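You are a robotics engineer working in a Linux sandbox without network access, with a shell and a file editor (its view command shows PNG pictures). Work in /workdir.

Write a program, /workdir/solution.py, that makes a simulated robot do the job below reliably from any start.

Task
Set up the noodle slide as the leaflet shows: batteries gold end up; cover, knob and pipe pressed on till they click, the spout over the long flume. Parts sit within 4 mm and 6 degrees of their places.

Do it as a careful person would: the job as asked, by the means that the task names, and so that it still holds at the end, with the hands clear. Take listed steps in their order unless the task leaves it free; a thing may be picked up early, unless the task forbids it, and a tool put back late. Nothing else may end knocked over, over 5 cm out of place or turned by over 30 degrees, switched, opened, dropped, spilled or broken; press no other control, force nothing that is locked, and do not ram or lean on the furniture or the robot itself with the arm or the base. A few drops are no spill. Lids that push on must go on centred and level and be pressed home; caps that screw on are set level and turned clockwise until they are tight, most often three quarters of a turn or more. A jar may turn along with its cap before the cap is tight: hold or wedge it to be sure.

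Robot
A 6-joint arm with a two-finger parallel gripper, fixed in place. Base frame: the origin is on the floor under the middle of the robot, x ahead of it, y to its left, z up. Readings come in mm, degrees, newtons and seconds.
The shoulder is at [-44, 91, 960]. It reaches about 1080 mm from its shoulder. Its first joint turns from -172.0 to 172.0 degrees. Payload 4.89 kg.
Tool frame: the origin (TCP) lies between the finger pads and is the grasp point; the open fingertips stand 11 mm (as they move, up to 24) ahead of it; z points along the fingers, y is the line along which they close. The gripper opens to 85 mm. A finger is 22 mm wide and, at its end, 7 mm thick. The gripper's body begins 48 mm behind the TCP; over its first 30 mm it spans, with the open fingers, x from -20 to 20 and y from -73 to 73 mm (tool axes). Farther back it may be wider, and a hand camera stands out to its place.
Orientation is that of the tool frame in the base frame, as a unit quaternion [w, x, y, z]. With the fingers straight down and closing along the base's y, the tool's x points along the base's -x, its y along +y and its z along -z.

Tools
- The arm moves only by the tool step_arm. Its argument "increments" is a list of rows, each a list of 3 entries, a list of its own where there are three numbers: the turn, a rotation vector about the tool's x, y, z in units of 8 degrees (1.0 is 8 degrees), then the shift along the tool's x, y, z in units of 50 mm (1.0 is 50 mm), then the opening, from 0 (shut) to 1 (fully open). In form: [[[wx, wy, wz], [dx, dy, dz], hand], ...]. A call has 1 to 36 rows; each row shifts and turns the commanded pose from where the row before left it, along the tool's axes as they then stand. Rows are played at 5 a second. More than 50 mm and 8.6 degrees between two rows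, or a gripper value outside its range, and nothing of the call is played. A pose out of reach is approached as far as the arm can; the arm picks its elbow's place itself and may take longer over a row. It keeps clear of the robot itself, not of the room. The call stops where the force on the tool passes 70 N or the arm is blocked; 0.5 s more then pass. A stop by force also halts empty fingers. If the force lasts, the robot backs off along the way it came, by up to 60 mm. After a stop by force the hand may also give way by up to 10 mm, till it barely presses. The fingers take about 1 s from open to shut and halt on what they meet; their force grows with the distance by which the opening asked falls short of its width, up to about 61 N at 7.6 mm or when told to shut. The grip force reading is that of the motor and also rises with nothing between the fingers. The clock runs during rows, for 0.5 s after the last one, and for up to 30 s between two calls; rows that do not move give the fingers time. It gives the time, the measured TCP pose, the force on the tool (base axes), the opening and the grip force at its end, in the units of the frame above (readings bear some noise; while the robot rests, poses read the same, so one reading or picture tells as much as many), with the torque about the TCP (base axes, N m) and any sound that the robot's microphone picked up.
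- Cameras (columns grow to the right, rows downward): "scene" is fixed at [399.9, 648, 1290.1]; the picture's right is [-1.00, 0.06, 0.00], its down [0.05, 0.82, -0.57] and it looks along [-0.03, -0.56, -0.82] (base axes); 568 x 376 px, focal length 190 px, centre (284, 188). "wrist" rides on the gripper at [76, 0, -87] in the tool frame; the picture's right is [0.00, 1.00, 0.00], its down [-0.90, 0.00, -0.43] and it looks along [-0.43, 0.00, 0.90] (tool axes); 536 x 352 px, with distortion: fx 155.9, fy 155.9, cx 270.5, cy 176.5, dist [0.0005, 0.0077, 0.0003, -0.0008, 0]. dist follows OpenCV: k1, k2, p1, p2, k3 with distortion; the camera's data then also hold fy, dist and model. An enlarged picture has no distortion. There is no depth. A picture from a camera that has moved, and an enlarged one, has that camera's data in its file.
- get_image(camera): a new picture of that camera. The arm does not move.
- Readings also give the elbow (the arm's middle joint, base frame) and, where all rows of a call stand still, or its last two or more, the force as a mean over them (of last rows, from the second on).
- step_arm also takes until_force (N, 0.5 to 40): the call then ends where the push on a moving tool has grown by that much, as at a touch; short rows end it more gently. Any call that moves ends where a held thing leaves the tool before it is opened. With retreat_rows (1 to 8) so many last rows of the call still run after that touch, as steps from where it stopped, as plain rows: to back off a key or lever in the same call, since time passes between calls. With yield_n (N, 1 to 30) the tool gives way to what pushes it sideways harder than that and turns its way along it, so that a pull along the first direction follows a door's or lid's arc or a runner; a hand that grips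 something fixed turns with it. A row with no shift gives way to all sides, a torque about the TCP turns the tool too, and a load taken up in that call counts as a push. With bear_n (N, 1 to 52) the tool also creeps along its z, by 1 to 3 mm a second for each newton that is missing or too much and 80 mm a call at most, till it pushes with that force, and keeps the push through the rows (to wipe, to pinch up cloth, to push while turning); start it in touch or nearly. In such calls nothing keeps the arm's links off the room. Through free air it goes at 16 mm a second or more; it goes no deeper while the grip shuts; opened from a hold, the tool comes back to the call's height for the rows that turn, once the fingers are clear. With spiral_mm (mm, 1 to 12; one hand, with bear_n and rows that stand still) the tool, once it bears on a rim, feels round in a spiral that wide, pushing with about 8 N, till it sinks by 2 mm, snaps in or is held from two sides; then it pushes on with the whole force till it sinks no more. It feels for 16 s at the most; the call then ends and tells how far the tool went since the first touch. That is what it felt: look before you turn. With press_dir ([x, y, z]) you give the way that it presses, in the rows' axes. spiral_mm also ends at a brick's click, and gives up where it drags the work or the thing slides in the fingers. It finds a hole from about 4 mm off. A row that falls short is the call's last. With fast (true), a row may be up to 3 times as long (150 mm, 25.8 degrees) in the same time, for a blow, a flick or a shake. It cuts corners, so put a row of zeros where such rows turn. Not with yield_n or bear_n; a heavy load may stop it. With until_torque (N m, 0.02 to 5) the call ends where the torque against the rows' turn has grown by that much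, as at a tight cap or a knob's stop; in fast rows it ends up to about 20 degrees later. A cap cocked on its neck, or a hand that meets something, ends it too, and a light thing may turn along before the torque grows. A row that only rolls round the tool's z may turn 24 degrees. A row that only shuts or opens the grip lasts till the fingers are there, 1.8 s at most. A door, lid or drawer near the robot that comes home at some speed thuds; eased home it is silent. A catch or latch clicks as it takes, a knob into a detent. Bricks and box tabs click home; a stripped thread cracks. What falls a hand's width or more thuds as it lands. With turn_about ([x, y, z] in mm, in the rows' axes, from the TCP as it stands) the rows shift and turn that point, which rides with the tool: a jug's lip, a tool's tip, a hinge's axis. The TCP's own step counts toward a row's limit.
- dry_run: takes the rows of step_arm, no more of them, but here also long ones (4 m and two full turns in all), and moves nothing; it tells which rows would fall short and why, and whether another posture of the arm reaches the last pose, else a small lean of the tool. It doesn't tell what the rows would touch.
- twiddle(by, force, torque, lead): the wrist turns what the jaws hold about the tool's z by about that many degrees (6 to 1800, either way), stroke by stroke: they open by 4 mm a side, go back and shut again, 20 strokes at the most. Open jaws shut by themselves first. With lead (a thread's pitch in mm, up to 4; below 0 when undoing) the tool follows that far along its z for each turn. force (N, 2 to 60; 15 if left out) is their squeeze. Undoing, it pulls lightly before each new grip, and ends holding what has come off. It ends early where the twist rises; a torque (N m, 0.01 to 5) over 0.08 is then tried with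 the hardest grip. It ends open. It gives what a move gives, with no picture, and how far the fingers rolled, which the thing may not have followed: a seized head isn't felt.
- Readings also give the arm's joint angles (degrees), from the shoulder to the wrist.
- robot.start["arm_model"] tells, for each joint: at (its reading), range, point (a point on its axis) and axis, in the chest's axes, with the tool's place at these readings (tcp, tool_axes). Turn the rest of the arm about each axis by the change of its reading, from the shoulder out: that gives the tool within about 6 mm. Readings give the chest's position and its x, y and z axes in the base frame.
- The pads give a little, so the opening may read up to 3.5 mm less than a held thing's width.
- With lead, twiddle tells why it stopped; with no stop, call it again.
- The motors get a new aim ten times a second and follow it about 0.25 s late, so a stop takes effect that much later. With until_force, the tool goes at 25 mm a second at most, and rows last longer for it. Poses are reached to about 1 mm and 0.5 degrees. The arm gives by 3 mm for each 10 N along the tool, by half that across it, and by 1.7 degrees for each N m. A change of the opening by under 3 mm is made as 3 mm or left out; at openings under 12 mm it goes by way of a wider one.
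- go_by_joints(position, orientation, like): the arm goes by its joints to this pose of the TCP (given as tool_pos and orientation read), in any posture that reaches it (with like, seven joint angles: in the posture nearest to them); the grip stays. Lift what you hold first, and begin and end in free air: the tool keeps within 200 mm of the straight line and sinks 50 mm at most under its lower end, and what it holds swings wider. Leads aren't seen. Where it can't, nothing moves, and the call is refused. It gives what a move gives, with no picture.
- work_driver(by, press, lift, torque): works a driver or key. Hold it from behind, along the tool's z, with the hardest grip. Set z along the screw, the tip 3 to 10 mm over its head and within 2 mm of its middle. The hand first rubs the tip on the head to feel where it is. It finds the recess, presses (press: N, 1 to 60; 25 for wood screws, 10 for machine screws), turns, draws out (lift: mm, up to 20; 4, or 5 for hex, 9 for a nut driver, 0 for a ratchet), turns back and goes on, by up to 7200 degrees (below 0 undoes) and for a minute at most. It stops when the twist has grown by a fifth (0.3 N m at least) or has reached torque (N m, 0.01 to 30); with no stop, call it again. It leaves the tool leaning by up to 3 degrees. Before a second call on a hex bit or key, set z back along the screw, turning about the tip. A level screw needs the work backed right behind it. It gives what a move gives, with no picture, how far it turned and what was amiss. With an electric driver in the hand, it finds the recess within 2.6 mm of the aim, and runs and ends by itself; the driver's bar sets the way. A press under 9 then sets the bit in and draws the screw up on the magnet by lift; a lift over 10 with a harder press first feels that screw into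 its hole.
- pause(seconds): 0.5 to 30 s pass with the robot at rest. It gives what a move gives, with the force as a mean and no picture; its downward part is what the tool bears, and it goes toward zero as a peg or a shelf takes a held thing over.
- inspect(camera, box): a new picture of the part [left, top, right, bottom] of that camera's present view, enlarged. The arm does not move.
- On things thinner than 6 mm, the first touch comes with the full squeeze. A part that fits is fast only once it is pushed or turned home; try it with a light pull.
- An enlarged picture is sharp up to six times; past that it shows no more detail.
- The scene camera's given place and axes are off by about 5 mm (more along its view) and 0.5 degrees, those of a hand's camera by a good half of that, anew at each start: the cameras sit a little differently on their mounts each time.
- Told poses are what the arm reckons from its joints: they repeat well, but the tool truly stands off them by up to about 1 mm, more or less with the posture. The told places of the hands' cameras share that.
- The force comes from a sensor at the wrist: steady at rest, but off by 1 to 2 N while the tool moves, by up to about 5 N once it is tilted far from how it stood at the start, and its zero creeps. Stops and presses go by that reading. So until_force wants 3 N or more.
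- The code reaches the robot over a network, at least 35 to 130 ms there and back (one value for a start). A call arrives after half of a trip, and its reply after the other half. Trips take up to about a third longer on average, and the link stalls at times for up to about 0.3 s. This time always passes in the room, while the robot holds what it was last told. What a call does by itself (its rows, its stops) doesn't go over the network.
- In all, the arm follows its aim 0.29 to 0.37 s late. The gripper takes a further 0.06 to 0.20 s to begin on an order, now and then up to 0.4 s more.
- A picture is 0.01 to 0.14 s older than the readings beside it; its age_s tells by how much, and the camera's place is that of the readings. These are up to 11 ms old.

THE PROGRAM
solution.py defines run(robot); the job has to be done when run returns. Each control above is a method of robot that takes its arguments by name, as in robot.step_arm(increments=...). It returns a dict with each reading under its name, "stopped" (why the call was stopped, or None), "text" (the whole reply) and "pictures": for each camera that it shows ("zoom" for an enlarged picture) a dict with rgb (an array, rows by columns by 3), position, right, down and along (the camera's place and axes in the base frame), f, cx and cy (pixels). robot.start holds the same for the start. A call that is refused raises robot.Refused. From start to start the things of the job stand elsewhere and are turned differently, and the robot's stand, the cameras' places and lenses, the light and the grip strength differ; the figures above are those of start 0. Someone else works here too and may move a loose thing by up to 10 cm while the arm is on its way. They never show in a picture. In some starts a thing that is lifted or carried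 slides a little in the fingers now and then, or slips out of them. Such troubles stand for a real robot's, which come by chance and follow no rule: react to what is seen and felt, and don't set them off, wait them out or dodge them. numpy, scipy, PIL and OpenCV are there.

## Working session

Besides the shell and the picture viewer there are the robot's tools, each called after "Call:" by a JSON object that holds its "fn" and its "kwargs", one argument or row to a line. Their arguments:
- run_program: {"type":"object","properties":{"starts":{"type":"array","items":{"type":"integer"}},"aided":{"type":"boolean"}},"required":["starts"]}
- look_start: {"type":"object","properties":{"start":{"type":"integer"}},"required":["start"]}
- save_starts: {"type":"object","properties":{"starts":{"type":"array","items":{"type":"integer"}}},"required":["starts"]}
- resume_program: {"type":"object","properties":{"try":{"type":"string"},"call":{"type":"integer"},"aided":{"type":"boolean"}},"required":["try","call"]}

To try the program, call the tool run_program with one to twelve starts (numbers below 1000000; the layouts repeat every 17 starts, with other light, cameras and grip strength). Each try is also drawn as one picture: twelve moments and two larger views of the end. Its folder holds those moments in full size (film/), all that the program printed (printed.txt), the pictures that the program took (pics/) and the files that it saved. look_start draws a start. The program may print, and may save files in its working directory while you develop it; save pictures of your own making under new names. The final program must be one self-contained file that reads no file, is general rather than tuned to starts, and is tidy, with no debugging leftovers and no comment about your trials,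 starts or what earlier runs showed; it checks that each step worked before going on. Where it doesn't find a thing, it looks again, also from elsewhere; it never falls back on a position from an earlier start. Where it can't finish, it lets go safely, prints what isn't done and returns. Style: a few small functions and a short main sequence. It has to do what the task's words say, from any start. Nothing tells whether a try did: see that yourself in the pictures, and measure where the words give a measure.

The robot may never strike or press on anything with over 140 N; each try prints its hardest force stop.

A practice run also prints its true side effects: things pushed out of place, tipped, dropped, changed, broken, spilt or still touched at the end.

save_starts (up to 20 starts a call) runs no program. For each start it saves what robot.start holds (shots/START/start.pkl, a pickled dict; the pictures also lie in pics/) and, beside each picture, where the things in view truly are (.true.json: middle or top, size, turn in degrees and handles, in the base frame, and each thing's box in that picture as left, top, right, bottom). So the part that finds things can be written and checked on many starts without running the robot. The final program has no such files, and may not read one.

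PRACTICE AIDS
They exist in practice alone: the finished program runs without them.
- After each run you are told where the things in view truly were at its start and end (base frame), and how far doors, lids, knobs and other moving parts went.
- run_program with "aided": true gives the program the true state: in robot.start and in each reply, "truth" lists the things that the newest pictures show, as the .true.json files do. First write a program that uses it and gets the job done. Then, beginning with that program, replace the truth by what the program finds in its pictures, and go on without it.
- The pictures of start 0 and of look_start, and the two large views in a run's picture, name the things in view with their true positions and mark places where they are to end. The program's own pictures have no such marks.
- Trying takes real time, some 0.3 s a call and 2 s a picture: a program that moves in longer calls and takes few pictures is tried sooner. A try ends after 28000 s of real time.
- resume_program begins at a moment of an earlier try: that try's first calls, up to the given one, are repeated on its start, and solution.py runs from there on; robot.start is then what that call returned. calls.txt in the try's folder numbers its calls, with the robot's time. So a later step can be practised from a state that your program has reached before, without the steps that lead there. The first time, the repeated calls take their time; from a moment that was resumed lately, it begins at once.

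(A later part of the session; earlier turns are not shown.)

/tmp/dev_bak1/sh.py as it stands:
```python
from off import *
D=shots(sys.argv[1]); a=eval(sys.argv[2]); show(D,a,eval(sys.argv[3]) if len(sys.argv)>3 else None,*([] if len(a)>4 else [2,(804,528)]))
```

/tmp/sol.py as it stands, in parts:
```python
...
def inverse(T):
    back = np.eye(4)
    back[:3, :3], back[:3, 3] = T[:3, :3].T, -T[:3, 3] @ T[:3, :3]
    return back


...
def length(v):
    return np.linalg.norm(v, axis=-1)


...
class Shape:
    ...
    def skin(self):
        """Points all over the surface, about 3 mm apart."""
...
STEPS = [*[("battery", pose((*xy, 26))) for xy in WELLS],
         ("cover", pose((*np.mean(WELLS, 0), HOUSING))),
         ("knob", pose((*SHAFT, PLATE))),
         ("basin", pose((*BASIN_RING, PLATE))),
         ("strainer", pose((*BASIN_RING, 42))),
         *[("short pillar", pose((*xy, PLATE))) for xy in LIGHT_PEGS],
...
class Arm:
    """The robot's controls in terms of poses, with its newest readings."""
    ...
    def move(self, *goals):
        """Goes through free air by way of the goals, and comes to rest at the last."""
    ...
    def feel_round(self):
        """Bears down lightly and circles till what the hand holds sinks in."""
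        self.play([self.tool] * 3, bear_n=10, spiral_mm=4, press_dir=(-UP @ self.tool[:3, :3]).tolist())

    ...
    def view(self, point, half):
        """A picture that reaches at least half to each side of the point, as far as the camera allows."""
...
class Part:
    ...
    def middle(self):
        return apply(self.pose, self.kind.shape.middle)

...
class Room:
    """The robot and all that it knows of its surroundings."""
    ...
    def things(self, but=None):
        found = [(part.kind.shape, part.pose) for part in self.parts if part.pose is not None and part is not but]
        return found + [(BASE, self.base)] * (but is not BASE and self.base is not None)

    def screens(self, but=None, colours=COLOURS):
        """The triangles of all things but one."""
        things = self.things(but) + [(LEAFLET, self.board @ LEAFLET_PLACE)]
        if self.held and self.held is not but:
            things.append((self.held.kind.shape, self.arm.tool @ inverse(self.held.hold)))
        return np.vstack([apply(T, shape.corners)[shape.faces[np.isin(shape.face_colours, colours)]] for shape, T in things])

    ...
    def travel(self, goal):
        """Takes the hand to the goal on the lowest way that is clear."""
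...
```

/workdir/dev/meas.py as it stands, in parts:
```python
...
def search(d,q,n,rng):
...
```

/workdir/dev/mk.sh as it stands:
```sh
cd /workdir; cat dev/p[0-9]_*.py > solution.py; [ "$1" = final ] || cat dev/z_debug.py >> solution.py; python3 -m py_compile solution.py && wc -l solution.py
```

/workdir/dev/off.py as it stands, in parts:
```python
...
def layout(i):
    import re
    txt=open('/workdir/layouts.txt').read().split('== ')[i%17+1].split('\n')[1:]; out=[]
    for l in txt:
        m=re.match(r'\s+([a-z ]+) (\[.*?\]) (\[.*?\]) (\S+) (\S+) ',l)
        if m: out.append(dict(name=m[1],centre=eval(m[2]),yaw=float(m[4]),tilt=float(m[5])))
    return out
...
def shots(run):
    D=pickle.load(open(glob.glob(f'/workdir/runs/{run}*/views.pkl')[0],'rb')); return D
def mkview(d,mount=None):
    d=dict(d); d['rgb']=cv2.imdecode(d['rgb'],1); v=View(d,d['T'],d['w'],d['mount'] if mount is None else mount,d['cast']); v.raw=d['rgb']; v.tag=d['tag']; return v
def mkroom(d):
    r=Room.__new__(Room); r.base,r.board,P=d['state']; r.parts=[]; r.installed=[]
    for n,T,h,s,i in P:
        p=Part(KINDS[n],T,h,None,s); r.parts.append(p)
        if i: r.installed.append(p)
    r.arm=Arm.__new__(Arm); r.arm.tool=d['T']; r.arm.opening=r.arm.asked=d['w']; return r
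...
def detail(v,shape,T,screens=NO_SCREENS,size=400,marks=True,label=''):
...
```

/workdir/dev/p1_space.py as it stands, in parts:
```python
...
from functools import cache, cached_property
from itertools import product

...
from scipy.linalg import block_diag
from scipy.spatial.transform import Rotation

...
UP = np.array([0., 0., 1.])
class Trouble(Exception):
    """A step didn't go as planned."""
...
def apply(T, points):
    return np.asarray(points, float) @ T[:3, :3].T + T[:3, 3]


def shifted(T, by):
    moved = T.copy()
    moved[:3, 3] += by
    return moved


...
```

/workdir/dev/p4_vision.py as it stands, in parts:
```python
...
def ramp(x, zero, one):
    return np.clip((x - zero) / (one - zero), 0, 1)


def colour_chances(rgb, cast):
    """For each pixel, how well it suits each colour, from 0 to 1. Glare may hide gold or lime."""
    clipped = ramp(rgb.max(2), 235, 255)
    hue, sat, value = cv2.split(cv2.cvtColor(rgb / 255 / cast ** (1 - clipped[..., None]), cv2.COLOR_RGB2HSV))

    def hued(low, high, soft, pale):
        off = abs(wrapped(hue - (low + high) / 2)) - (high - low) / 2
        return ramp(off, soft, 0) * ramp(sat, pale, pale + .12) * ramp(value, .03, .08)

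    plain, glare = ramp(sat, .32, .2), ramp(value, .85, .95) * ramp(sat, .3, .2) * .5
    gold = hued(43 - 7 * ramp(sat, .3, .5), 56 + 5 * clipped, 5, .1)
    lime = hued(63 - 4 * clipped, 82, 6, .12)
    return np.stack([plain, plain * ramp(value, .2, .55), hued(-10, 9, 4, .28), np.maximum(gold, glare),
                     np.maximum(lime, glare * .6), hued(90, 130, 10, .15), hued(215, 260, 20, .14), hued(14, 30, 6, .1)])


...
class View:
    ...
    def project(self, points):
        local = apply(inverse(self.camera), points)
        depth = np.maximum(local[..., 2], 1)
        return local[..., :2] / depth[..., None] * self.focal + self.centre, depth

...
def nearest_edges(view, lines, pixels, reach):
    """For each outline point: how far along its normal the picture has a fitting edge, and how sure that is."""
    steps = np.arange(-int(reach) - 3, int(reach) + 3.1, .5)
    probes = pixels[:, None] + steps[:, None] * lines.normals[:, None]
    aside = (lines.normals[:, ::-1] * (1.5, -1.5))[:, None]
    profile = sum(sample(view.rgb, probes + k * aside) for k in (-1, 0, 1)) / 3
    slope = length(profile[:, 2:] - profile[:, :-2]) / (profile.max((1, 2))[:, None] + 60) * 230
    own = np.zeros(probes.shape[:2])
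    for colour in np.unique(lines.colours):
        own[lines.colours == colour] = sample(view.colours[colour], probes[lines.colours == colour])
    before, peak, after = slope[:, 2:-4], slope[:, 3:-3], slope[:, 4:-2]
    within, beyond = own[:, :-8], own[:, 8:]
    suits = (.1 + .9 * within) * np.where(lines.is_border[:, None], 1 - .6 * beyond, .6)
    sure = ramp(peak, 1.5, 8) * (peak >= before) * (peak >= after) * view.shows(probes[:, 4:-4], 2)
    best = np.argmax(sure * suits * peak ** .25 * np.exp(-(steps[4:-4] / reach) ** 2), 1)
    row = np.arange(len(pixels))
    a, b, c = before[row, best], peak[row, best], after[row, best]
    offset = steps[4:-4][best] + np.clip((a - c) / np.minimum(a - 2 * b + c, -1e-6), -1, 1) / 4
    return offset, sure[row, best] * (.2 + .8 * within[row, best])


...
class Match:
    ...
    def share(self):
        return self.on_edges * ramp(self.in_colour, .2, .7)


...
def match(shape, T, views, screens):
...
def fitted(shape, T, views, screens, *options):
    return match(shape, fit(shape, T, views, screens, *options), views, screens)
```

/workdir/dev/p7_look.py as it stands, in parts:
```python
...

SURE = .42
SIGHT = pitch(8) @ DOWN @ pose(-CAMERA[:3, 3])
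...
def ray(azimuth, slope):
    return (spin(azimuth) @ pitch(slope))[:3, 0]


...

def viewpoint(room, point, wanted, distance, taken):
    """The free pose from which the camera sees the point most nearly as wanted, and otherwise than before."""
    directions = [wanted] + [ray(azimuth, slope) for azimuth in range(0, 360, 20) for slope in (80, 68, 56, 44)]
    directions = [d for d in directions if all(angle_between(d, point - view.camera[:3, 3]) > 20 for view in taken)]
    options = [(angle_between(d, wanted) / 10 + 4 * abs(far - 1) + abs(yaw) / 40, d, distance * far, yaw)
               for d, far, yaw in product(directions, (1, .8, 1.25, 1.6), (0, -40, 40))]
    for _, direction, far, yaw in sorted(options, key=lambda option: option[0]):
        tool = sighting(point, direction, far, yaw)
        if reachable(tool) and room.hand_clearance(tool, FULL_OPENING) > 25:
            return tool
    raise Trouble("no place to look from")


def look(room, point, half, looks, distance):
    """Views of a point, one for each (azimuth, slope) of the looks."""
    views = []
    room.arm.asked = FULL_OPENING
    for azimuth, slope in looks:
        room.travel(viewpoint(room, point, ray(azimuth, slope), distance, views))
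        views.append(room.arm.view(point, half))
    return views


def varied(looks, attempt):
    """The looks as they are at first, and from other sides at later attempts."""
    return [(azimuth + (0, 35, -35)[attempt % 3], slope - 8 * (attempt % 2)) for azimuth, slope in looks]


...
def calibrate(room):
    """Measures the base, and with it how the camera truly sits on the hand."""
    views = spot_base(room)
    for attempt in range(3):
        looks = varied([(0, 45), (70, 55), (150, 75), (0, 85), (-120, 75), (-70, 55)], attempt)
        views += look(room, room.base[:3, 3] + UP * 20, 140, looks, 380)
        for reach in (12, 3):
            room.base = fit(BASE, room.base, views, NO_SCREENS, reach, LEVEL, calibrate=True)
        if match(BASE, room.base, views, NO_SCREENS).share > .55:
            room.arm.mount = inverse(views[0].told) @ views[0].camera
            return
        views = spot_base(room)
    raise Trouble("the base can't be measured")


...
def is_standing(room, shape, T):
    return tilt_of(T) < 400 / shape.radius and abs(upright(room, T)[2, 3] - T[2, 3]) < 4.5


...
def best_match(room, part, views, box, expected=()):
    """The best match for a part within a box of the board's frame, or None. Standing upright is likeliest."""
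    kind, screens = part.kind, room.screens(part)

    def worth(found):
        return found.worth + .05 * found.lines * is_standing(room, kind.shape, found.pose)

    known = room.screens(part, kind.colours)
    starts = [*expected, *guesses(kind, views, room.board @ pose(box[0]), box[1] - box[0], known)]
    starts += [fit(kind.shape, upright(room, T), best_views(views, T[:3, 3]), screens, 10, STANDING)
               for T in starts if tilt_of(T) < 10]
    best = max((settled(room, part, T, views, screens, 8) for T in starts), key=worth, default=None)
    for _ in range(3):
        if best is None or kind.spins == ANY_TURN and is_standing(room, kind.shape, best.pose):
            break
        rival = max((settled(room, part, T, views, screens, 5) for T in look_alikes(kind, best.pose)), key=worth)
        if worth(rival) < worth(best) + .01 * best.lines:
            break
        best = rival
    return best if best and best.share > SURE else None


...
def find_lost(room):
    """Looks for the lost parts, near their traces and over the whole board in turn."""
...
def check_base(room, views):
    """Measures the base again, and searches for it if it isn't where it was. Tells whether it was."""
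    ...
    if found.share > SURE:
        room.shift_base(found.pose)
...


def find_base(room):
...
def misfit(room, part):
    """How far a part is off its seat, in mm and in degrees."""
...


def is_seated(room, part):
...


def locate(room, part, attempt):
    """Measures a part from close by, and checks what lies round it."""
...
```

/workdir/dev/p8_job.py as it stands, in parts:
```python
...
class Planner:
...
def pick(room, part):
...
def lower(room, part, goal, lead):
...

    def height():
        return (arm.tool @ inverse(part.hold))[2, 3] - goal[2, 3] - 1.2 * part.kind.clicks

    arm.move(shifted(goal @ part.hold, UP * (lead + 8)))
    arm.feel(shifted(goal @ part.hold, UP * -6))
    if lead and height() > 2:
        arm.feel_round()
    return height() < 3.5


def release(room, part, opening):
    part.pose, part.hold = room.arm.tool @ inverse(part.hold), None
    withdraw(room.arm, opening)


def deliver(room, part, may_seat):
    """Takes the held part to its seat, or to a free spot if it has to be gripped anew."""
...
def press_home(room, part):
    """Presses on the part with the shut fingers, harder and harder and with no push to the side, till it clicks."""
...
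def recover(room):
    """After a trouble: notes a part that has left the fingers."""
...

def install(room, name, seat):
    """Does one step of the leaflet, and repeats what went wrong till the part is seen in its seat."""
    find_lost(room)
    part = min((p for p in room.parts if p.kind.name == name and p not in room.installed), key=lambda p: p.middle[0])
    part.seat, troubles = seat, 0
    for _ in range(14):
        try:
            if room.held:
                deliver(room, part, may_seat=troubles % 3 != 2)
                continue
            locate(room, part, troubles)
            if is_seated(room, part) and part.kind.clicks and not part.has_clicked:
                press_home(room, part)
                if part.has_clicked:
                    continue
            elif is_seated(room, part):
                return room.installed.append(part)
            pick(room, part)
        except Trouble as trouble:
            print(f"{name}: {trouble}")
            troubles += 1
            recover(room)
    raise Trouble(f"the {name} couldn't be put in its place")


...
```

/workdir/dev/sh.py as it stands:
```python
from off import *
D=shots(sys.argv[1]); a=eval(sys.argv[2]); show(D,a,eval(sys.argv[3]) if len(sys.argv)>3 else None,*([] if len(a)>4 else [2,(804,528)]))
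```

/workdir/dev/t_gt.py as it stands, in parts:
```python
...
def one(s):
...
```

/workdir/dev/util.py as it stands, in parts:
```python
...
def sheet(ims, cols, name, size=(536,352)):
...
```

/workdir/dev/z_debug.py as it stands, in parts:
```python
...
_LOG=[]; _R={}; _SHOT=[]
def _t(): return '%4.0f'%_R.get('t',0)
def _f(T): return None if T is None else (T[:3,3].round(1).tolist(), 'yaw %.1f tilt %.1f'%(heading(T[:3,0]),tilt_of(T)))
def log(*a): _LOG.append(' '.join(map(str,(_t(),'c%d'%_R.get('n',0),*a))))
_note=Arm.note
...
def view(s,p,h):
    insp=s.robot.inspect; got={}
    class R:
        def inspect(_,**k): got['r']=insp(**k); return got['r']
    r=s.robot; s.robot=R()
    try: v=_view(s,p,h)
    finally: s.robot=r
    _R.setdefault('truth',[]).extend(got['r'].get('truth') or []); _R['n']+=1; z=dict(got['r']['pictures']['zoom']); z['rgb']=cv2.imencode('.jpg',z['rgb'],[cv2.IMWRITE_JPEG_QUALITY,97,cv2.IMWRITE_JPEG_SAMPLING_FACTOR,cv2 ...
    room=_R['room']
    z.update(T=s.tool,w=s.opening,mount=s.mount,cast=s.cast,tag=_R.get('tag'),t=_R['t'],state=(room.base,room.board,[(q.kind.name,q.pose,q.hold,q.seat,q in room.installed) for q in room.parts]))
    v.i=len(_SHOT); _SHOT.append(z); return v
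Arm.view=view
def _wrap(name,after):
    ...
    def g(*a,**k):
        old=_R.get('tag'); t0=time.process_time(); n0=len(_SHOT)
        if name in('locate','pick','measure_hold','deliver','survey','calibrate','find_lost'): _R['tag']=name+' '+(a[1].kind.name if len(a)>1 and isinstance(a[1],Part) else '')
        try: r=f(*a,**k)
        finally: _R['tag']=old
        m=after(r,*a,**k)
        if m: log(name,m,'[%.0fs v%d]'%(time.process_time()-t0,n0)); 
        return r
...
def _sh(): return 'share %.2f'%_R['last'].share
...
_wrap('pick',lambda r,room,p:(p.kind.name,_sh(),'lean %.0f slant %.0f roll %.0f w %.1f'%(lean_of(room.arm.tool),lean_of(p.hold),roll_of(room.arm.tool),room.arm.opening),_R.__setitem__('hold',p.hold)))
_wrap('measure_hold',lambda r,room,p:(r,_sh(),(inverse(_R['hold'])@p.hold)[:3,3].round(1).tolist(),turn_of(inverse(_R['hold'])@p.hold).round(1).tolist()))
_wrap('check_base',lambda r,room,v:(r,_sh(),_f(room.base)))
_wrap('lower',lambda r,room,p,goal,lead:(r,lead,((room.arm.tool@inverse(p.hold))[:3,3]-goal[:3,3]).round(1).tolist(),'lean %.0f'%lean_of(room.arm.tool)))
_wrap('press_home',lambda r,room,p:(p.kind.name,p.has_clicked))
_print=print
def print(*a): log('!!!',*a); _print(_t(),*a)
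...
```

View /workdir/runs/013_start28/film.png

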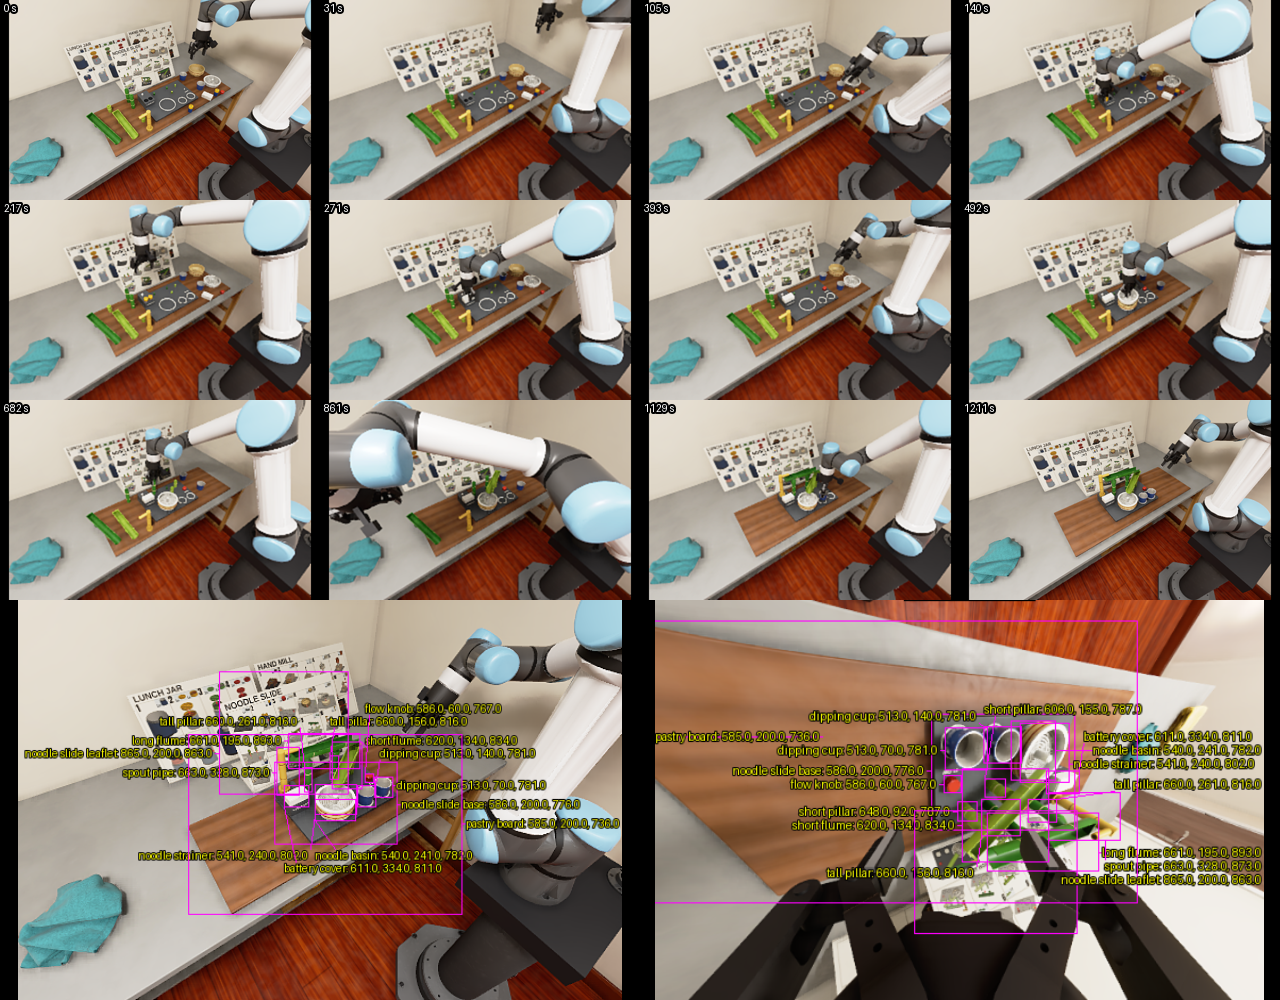

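```bash
cd /workdir; for d in runs/012_* runs/013_*; do echo $d $(stat -c %y $d/solution.py | cut -c12-19) $(stat -c %y $d/views.pkl | cut -c12-19) $(stat -c %y $d/film.png | cut -c12-19) $(tail -1 $d/calls.txt | cut -c1-40); done; ls -la --time-style=full-iso runs/013_start28/pics | awk '{print $7,$9}' | grep png | awk 'NR%12==2' | cut -c1-8,19-; nproc; free -g; head -60 runs/013_start28/calls.txt | cut -c1-150 | tail -30; du -sh runs; df -h /workdir
```

```text
runs/012_start17 08:25:57 08:29:24 00:00:00 125 253.7 s inspect
runs/012_start18 08:26:10 08:29:45 00:00:00 124 263.4 s inspect
runs/012_start19 08:25:57 08:29:31 00:00:00 124 264.9 s inspect
runs/012_start20 08:26:28 08:29:57 00:00:00 125 256.3 s inspect
runs/012_start21 08:25:57 08:29:36 00:00:00 126 271.9 s inspect
runs/012_start22 08:26:10 08:29:40 00:00:00 125 257.1 s inspect
runs/012_start23 08:26:28 08:29:58 00:00:00 124 258.2 s inspect
runs/012_start24 08:26:25 08:29:50 00:00:00 125 250.5 s inspect
runs/012_start25 08:26:29 08:30:01 00:00:00 124 265.9 s inspect
runs/012_start26 08:26:10 08:29:46 00:00:00 124 264.8 s inspect
runs/012_start27 08:25:57 08:29:26 00:00:00 125 258.2 s inspect
runs/012_start31 08:26:10 08:29:48 00:00:00 125 266.3 s inspect
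runs/013_start28 08:58:40 09:25:07 00:00:00 501 1211.4 s inspect
00:00:00 000_wrist.png
00:00:00 030_zoom.png
00:00:00 070_zoom.png
00:00:00 107_zoom.png
00:00:00 145_zoom.png
00:00:00 204_zoom.png
00:00:00 247_zoom.png
00:00:00 282_zoom.png
00:00:00 316_zoom.png
00:00:00 361_zoom.png
00:00:00 395_zoom.png
00:00:00 428_zoom.png
00:00:00 495_zoom.png
00:00:00 527_zoom.png
2
               total        used        free      shared  buff/cache   available
Mem:               3           0           3           0           0           3
Swap:              0           0           0
31 60.1 s step_arm
32 60.3 s inspect
33 63.3 s step_arm
34 63.4 s inspect
35 98.4 s step_arm
36 98.5 s inspect
37 101.8 s step_arm
38 102.0 s inspect
39 105.2 s step_arm
40 105.4 s inspect
41 115.4 s step_arm
42 115.5 s inspect
43 116.9 s step_arm
44 119.5 s step_arm
45 121.1 s step_arm
46 123.2 s step_arm
47 130.0 s step_arm
48 130.2 s inspect
49 130.4 s inspect
50 134.6 s step_arm
51 139.8 s step_arm
52 141.2 s step_arm
53 143.3 s step_arm
54 148.0 s step_arm
55 148.1 s inspect
56 151.4 s step_arm
57 151.6 s inspect
58 154.8 s step_arm
59 154.9 s inspect
60 159.4 s step_arm
825M	runs
Filesystem      Size  Used Avail Use% Mounted on
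/dev/vda        252G  2.3G   79G   3% /
```

```bash
cd /workdir/dev; python3 sh.py 013 '[59,60,62,63,64,149,150,161,162]' 
```

```text
(no output)
```

View /workdir/v.png

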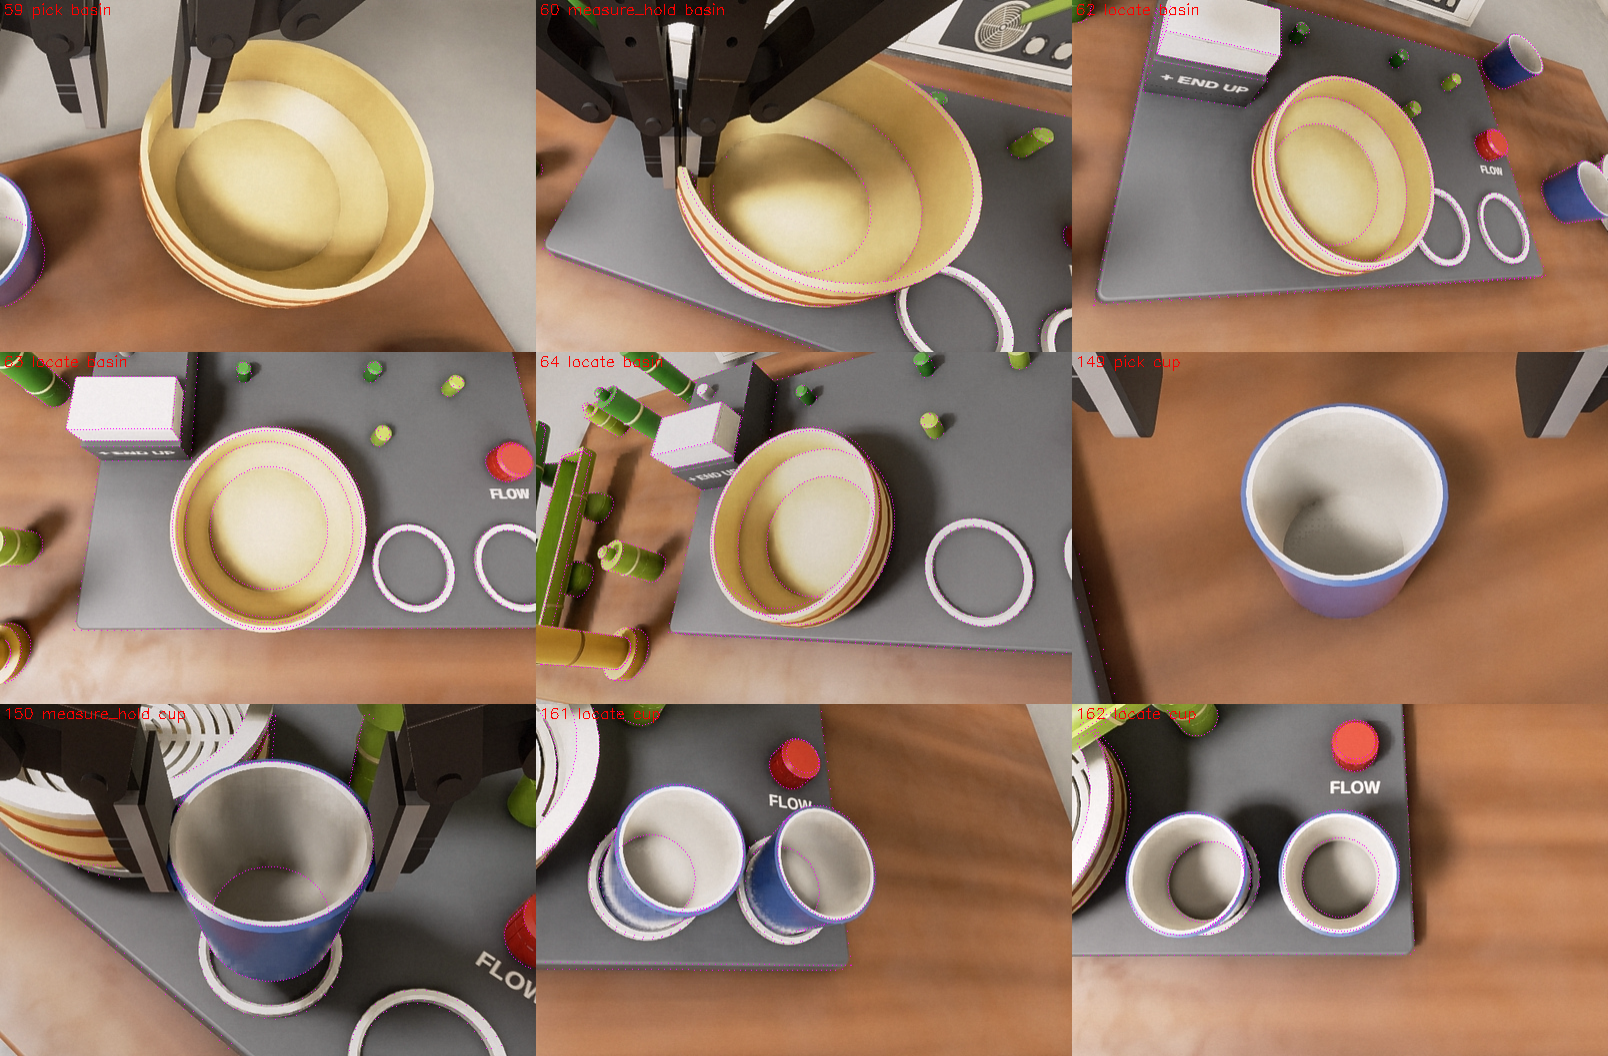

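```bash
cd /workdir/dev; cat > det.py <<'E'
from off import *
# usage: det.py RUN name:view[:state] ...
D=shots(sys.argv[1]); ims=[]
for a in sys.argv[2:]:
    name,i,*st=a.split(':'); i=int(i); room=mkroom(D[int(st[0]) if st else min(i+1,len(D)-1)]); v=mkview(D[i]); room.arm.tool=D[i]['T']
    def at(p): return p.pose if p.pose is not None else D[i]['T']@inverse(p.hold)
    p=min([p for p in room.parts if p.kind.name==name and (p.pose is not None or p.hold is not None)],key=lambda p:length(v.project(at(p)[:3,3])[0]-v.size/2)); sc=room.screens(p)
    f=match(p.kind.shape,at(p),[v],sc)
    ims.append(detail(v,p.kind.shape,f.pose,sc,size=530,label='%d e%.2f c%.2f'%(i,f.on_edges,f.in_colour)))
sheet(ims,3,'/workdir/v.png',(530,530))
E
python3 det.py 013 basin:59:59 basin:63:65 basin:64:65 cup:149:149 cup:158:158 cup:159
```

```text
(no output)
```

View /workdir/v.png

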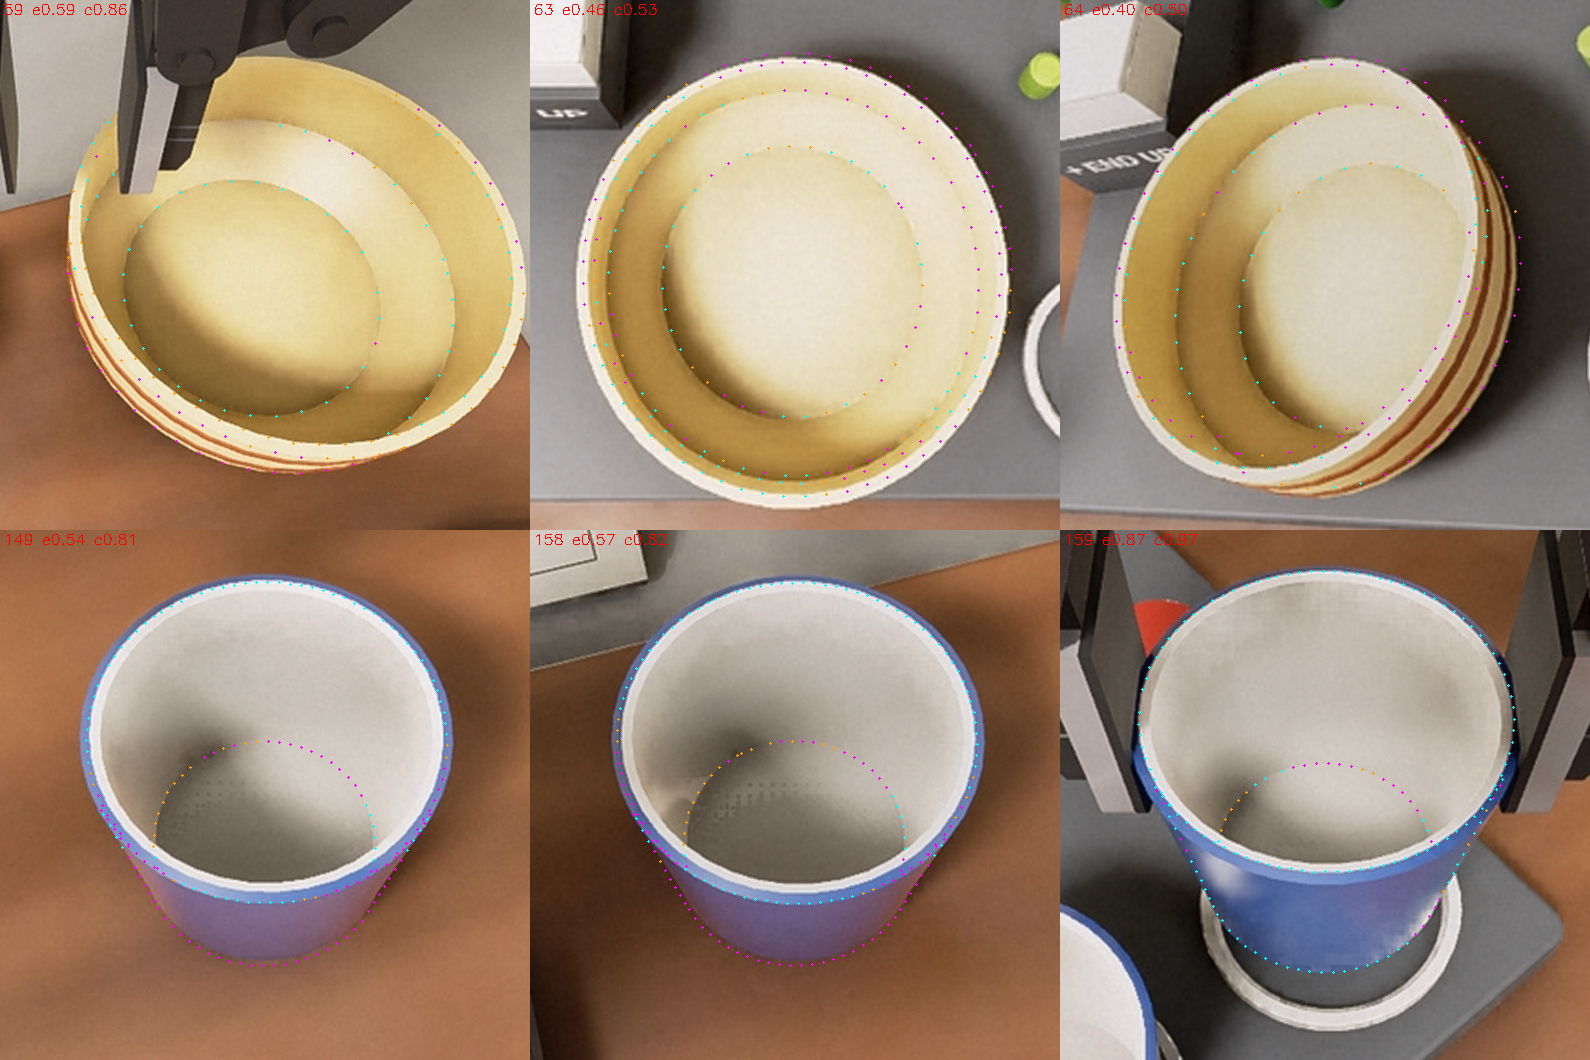

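```bash
cd /workdir/dev; python3 - <<'E'
def sub(f,*pairs):
    p=open(f).read()
    for a,b in zip(pairs[::2],pairs[1::2]):
        assert a in p,(f,a); p=p.replace(a,b)
    open(f,'w').write(p)
sub('p1_space.py',"from scipy.spatial.transform","from scipy.spatial import KDTree\nfrom scipy.spatial.transform")
sub('p4_vision.py',"ramp(value, .85, .95) * ramp(sat, .3, .2) * .5","ramp(value, .76, .88) * ramp(sat, .3, .2) * .5",
 "(.2 + .8 * within[row, best])","(.2 + .8 * ramp(within[row, best], 0, .65))","ramp(self.in_colour, .2, .7)","ramp(self.in_colour, .2, .62)")
sub('p7_look.py',"SURE = .42","SURE, NEW_FIND = .38, .45",
 "def viewpoint(room, point, wanted, distance, taken):","def viewpoint(room, point, wanted, roll, distance, taken):",
 "d, distance * far, yaw)","d, distance * far, roll + yaw)",
 '''def look(room, point, half, looks, distance):
    """Views of a point, one for each (azimuth, slope) of the looks."""''','''def look(room, point, half, looks, distance, rolls=repeat(0)):
    """Views of a point, one for each (azimuth, slope) of the looks."""''',
 "    for azimuth, slope in looks:\n        room.travel(viewpoint(room, point, ray(azimuth, slope), distance, views))","    for (azimuth, slope), roll in zip(looks, rolls):\n        room.travel(viewpoint(room, point, ray(azimuth, slope), roll, distance, views))",
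 '''        looks = varied([(0, 45), (70, 55), (150, 75), (0, 85), (-120, 75), (-70, 55)], attempt)
        views += look(room, room.base[:3, 3] + UP * 20, 140, looks, 380)''','''        looks = varied([(0, 45), (70, 55), (150, 75), (0, 85), (-120, 75), (-70, 55), (-10, 65)], attempt)
        views += look(room, room.base[:3, 3] + UP * 20, 150, looks, 340, (0, 50, 110, 0, -110, -50, 0))''',
 '''        return found.worth + .05 * found.lines * is_standing(room, kind.shape, found.pose)
''','''        is_taken = (others.query(apply(found.pose, kind.shape.skin[::7]))[0] < 2.5).mean() > .35
        return found.worth + .05 * found.lines * is_standing(room, kind.shape, found.pose) - 1e4 * is_taken
''',
 '''    kind, screens = part.kind, room.screens(part)

''','''    kind, screens = part.kind, room.screens(part)
    others = KDTree(np.vstack([apply(T, shape.skin) for shape, T in room.things(part)]))

''',"    return best if best and best.share > SURE else None","    return best if best and best.share > NEW_FIND and worth(best) > 0 else None")
sub('p1_space.py',"import product","import product, repeat")
p=open('p8_job.py').read()
a=p.index('    def height():'); b=p.index('def release')
p=p[:a]+'''    def height():
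        return (arm.tool @ inverse(part.hold))[2, 3] - goal[2, 3] - 2 * part.kind.clicks

    arm.move(shifted(goal @ part.hold, UP * (lead + 8)))
    arm.feel(shifted(goal @ part.hold, UP * -6))
    if 2 < height() < lead - 5:
        arm.feel(shifted(goal @ part.hold, UP * -6), 6)
    if lead and height() > 2.5:
        arm.feel_round()
    return height() < 3.5


'''+p[b:]
a=p.index('def install')
p=p[:a]+'''def let_go(room):
    """Sets a held part down on a free spot or, failing that, right where it is."""
    try:
        if room.held:
            deliver(room, room.held, may_seat=False)
    except Trouble:
        recover(room)
        if room.held:
            room.arm.feel(shifted(room.arm.tool, UP * -300))
            release(room, room.held, room.arm.opening + 20)


def choose(room, name, seat, turn):
    """The part for a seat: one that is on it already, or else those of its kind in turn."""
    find_lost(room)
    spare = sorted((p for p in room.parts if p.kind.name == name and p not in room.installed), key=lambda p: p.middle[0])
    near = [p for p in spare if length((p.middle - (room.base @ seat)[:3, 3])[:2]) < 25]
    part = near[0] if near else spare[turn % len(spare)]
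    part.seat = seat
    return part


def install(room, name, seat):
    """Does one step of the leaflet, and repeats what went wrong till the part is seen in its seat."""
    troubles = 0
    for _ in range(16):
        part = room.held or choose(room, name, seat, troubles // 3)
        try:
            if room.held:
                deliver(room, part, may_seat=troubles % 3 != 2)
                continue
            locate(room, part, troubles)
            if is_seated(room, part) and part.kind.clicks and not part.has_clicked:
                press_home(room, part)
                if part.has_clicked:
                    continue
            elif is_seated(room, part):
                return room.installed.append(part)
            pick(room, part)
        except Trouble as trouble:
            print(f"{name}: {trouble}")
            troubles += 1
            recover(room)
    raise Trouble(f"the {name} couldn't be put in its place")


def open_steps(room):
    return [(name, seat) for name, seat in STEPS if not any(part.seat is seat for part in room.installed)]


def run(robot):
    room = Room(robot)
    try:
        calibrate(room)
        for _ in range(2 * len(STEPS)):
            if not open_steps(room):
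                review(room)
            if not open_steps(room):
                return print("The noodle slide is set up.")
            install(room, *open_steps(room)[0])
        raise Trouble("parts keep leaving their places")
    except Trouble as trouble:
        print(f"Stopped, as {trouble}. Not done: {', '.join(name for name, _ in open_steps(room))}.")
        let_go(room)
'''
open('p8_job.py','w').write(p)
open('p7_look.py','a').write('''

def review(room):
    """Looks the whole slide over. A part that is in plain view but not in its seat no longer counts as installed."""
    views = look(room, room.base[:3, 3] + UP * 60, 170, [(-60, 50), (0, 85), (60, 50), (0, 45)], 380)
    if not check_base(room, views):
        find_base(room)
        return review(room)
    for part in list(room.installed):
        found = fitted(part.kind.shape, part.pose, views, room.screens(part), 4, (5, 5, 5, 4, 4, 4))
        if found.lines > 3 * part.kind.shape.radius:
            part.pose = found.pose
            if found.share < SURE or not is_seated(room, part):
                room.installed.remove(part)
''')
sub('z_debug.py',"_wrap('press_home'","""_wrap('review',lambda r,room:[(p.kind.name[:8],np.round(misfit(room,p),1).tolist(),p in room.installed) for p in room.parts])
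_feel=Arm.feel
def feel(s,goal,*a):
    r=_feel(s,goal,*a)
    if r and _R.get('tag','').startswith('deliver'): log('   touch at %.1f'%(s.tool[2,3]-goal[2,3]-6),'F',s.force.round(0).tolist())
    return r
Arm.feel=feel
_wrap('press_home'""","def log(*a): _LOG.append(' '.join(map(str,(_t(),'c%d'%_R.get('n',0),*a))))","import re\ndef log(*a): _LOG.append(re.sub(r\"np\\.\\w+\\((.*?)\\)|np\\.|'|, None\",r'\\1',' '.join(map(str,(_t(),'c%d'%_R.get('n',0),*a)))))",
"_R.get('tag','')","(_R.get('tag') or '')","'survey','calibrate'","'survey','review','calibrate'",
"_wrap('measure_hold',lambda r,room,p:(r,_sh(),","_wrap('measure_hold',lambda r,room,p:(r,'share %.2f'%match(p.kind.shape,room.arm.tool@inverse(p.hold),[_R['v']],room.screens(p)).share,","v.i=len(_SHOT);","_R['v']=v; v.i=len(_SHOT);")
E
cat > rep.py <<'E'
import sys,glob,re
# anomalies of a batch of runs
for d in sorted(glob.glob(f'/workdir/runs/{sys.argv[1]}*'),key=lambda d:int(d.split('start')[-1].split('_')[0])):
    L=open(d+'/log.txt').read().split('\n'); s=int(d.split('start')[-1].split('_')[0]); print('==',d.split('/')[-1],'layout',s%17,'picks',sum(' pick ' in l for l in L),'spirals',sum('sank' in l for l in L),open(d+'/printed.txt').read().split('\n')[-2][:40])
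    for l in L:
        m=re.search(r'share (\d\.\d+)',l); w=l.split()
        bad='!!!' in l and 'set up' not in l or 'False' in l or 'TEXT' in l or 'None' in l or 'Error' in l or 'File' in l or (m and float(m[1])<.5) or ('heard' in l and 'snap' not in l) or ('stop ' in l and 'sank' not in l)
        if bad: print('  ',l[:int(sys.argv[2]) if len(sys.argv)>2 else 130])
E
export OMP_NUM_THREADS=1 OPENBLAS_NUM_THREADS=1; python3 t_gt.py; python3 t_survey.py 21 23 25 26; cd ..; sh dev/mk.sh
```

```text
basin         0.58 0.77 | 0.77 0.86 | 431.36 606.70 | 0.59 0.78 | 0.79 0.89 | 438.82 749.72
strainer      0.81 0.93 | 0.95 0.97 | 820.83 928.50 | 0.78 0.91 | 0.94 0.97 | 828.04 883.86
long flume    0.50 0.69 | 0.82 0.91 | 359.45 627.65 | 0.52 0.73 | 0.85 0.94 | 400.12 688.74
short flume   0.57 0.73 | 0.91 0.94 | 435.65 639.92 | 0.73 0.81 | 0.92 0.95 | 626.04 723.41
pipe          0.70 0.85 | 0.72 0.87 | 192.35 327.30 | 0.82 0.94 | 0.74 0.89 | 289.45 402.00
tall pillar   0.62 0.78 | 0.64 0.74 | 69.20 120.14 | 0.66 0.76 | 0.68 0.74 | 73.62 101.79
short pillar  0.63 0.81 | 0.69 0.82 | 53.36 97.31 | 0.66 0.87 | 0.83 0.92 | 68.42 109.61
battery       0.61 0.76 | 0.68 0.80 | 56.83 102.36 | 0.61 0.80 | 0.83 0.87 | 67.30 109.10
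cup           0.57 0.70 | 0.75 0.79 | 118.46 151.42 | 0.51 0.74 | 0.69 0.78 | 85.47 149.07
knob          0.67 0.85 | 0.67 0.90 | 52.76 83.87 | 0.88 0.94 | 0.79 0.97 | 77.35 92.17
cover         0.74 0.94 | 0.95 0.97 | 209.69 266.58 | 0.83 0.94 | 0.95 0.98 | 226.85 255.64
21 [50s] basin: 0.64 ERR 1.6 0; long flume: 0.54 ERR 1.7 0; pipe: 0.88 ERR 1.8 4
23 [50s] cup: 0.51 ERR 8.7 14
25 [55s] 
26 [47s] long flume: 0.68 ERR 1.8 0; short flume: 0.65 ERR 1.7 0; pipe: 0.77 ERR 2.1 4
1598 solution.py
```

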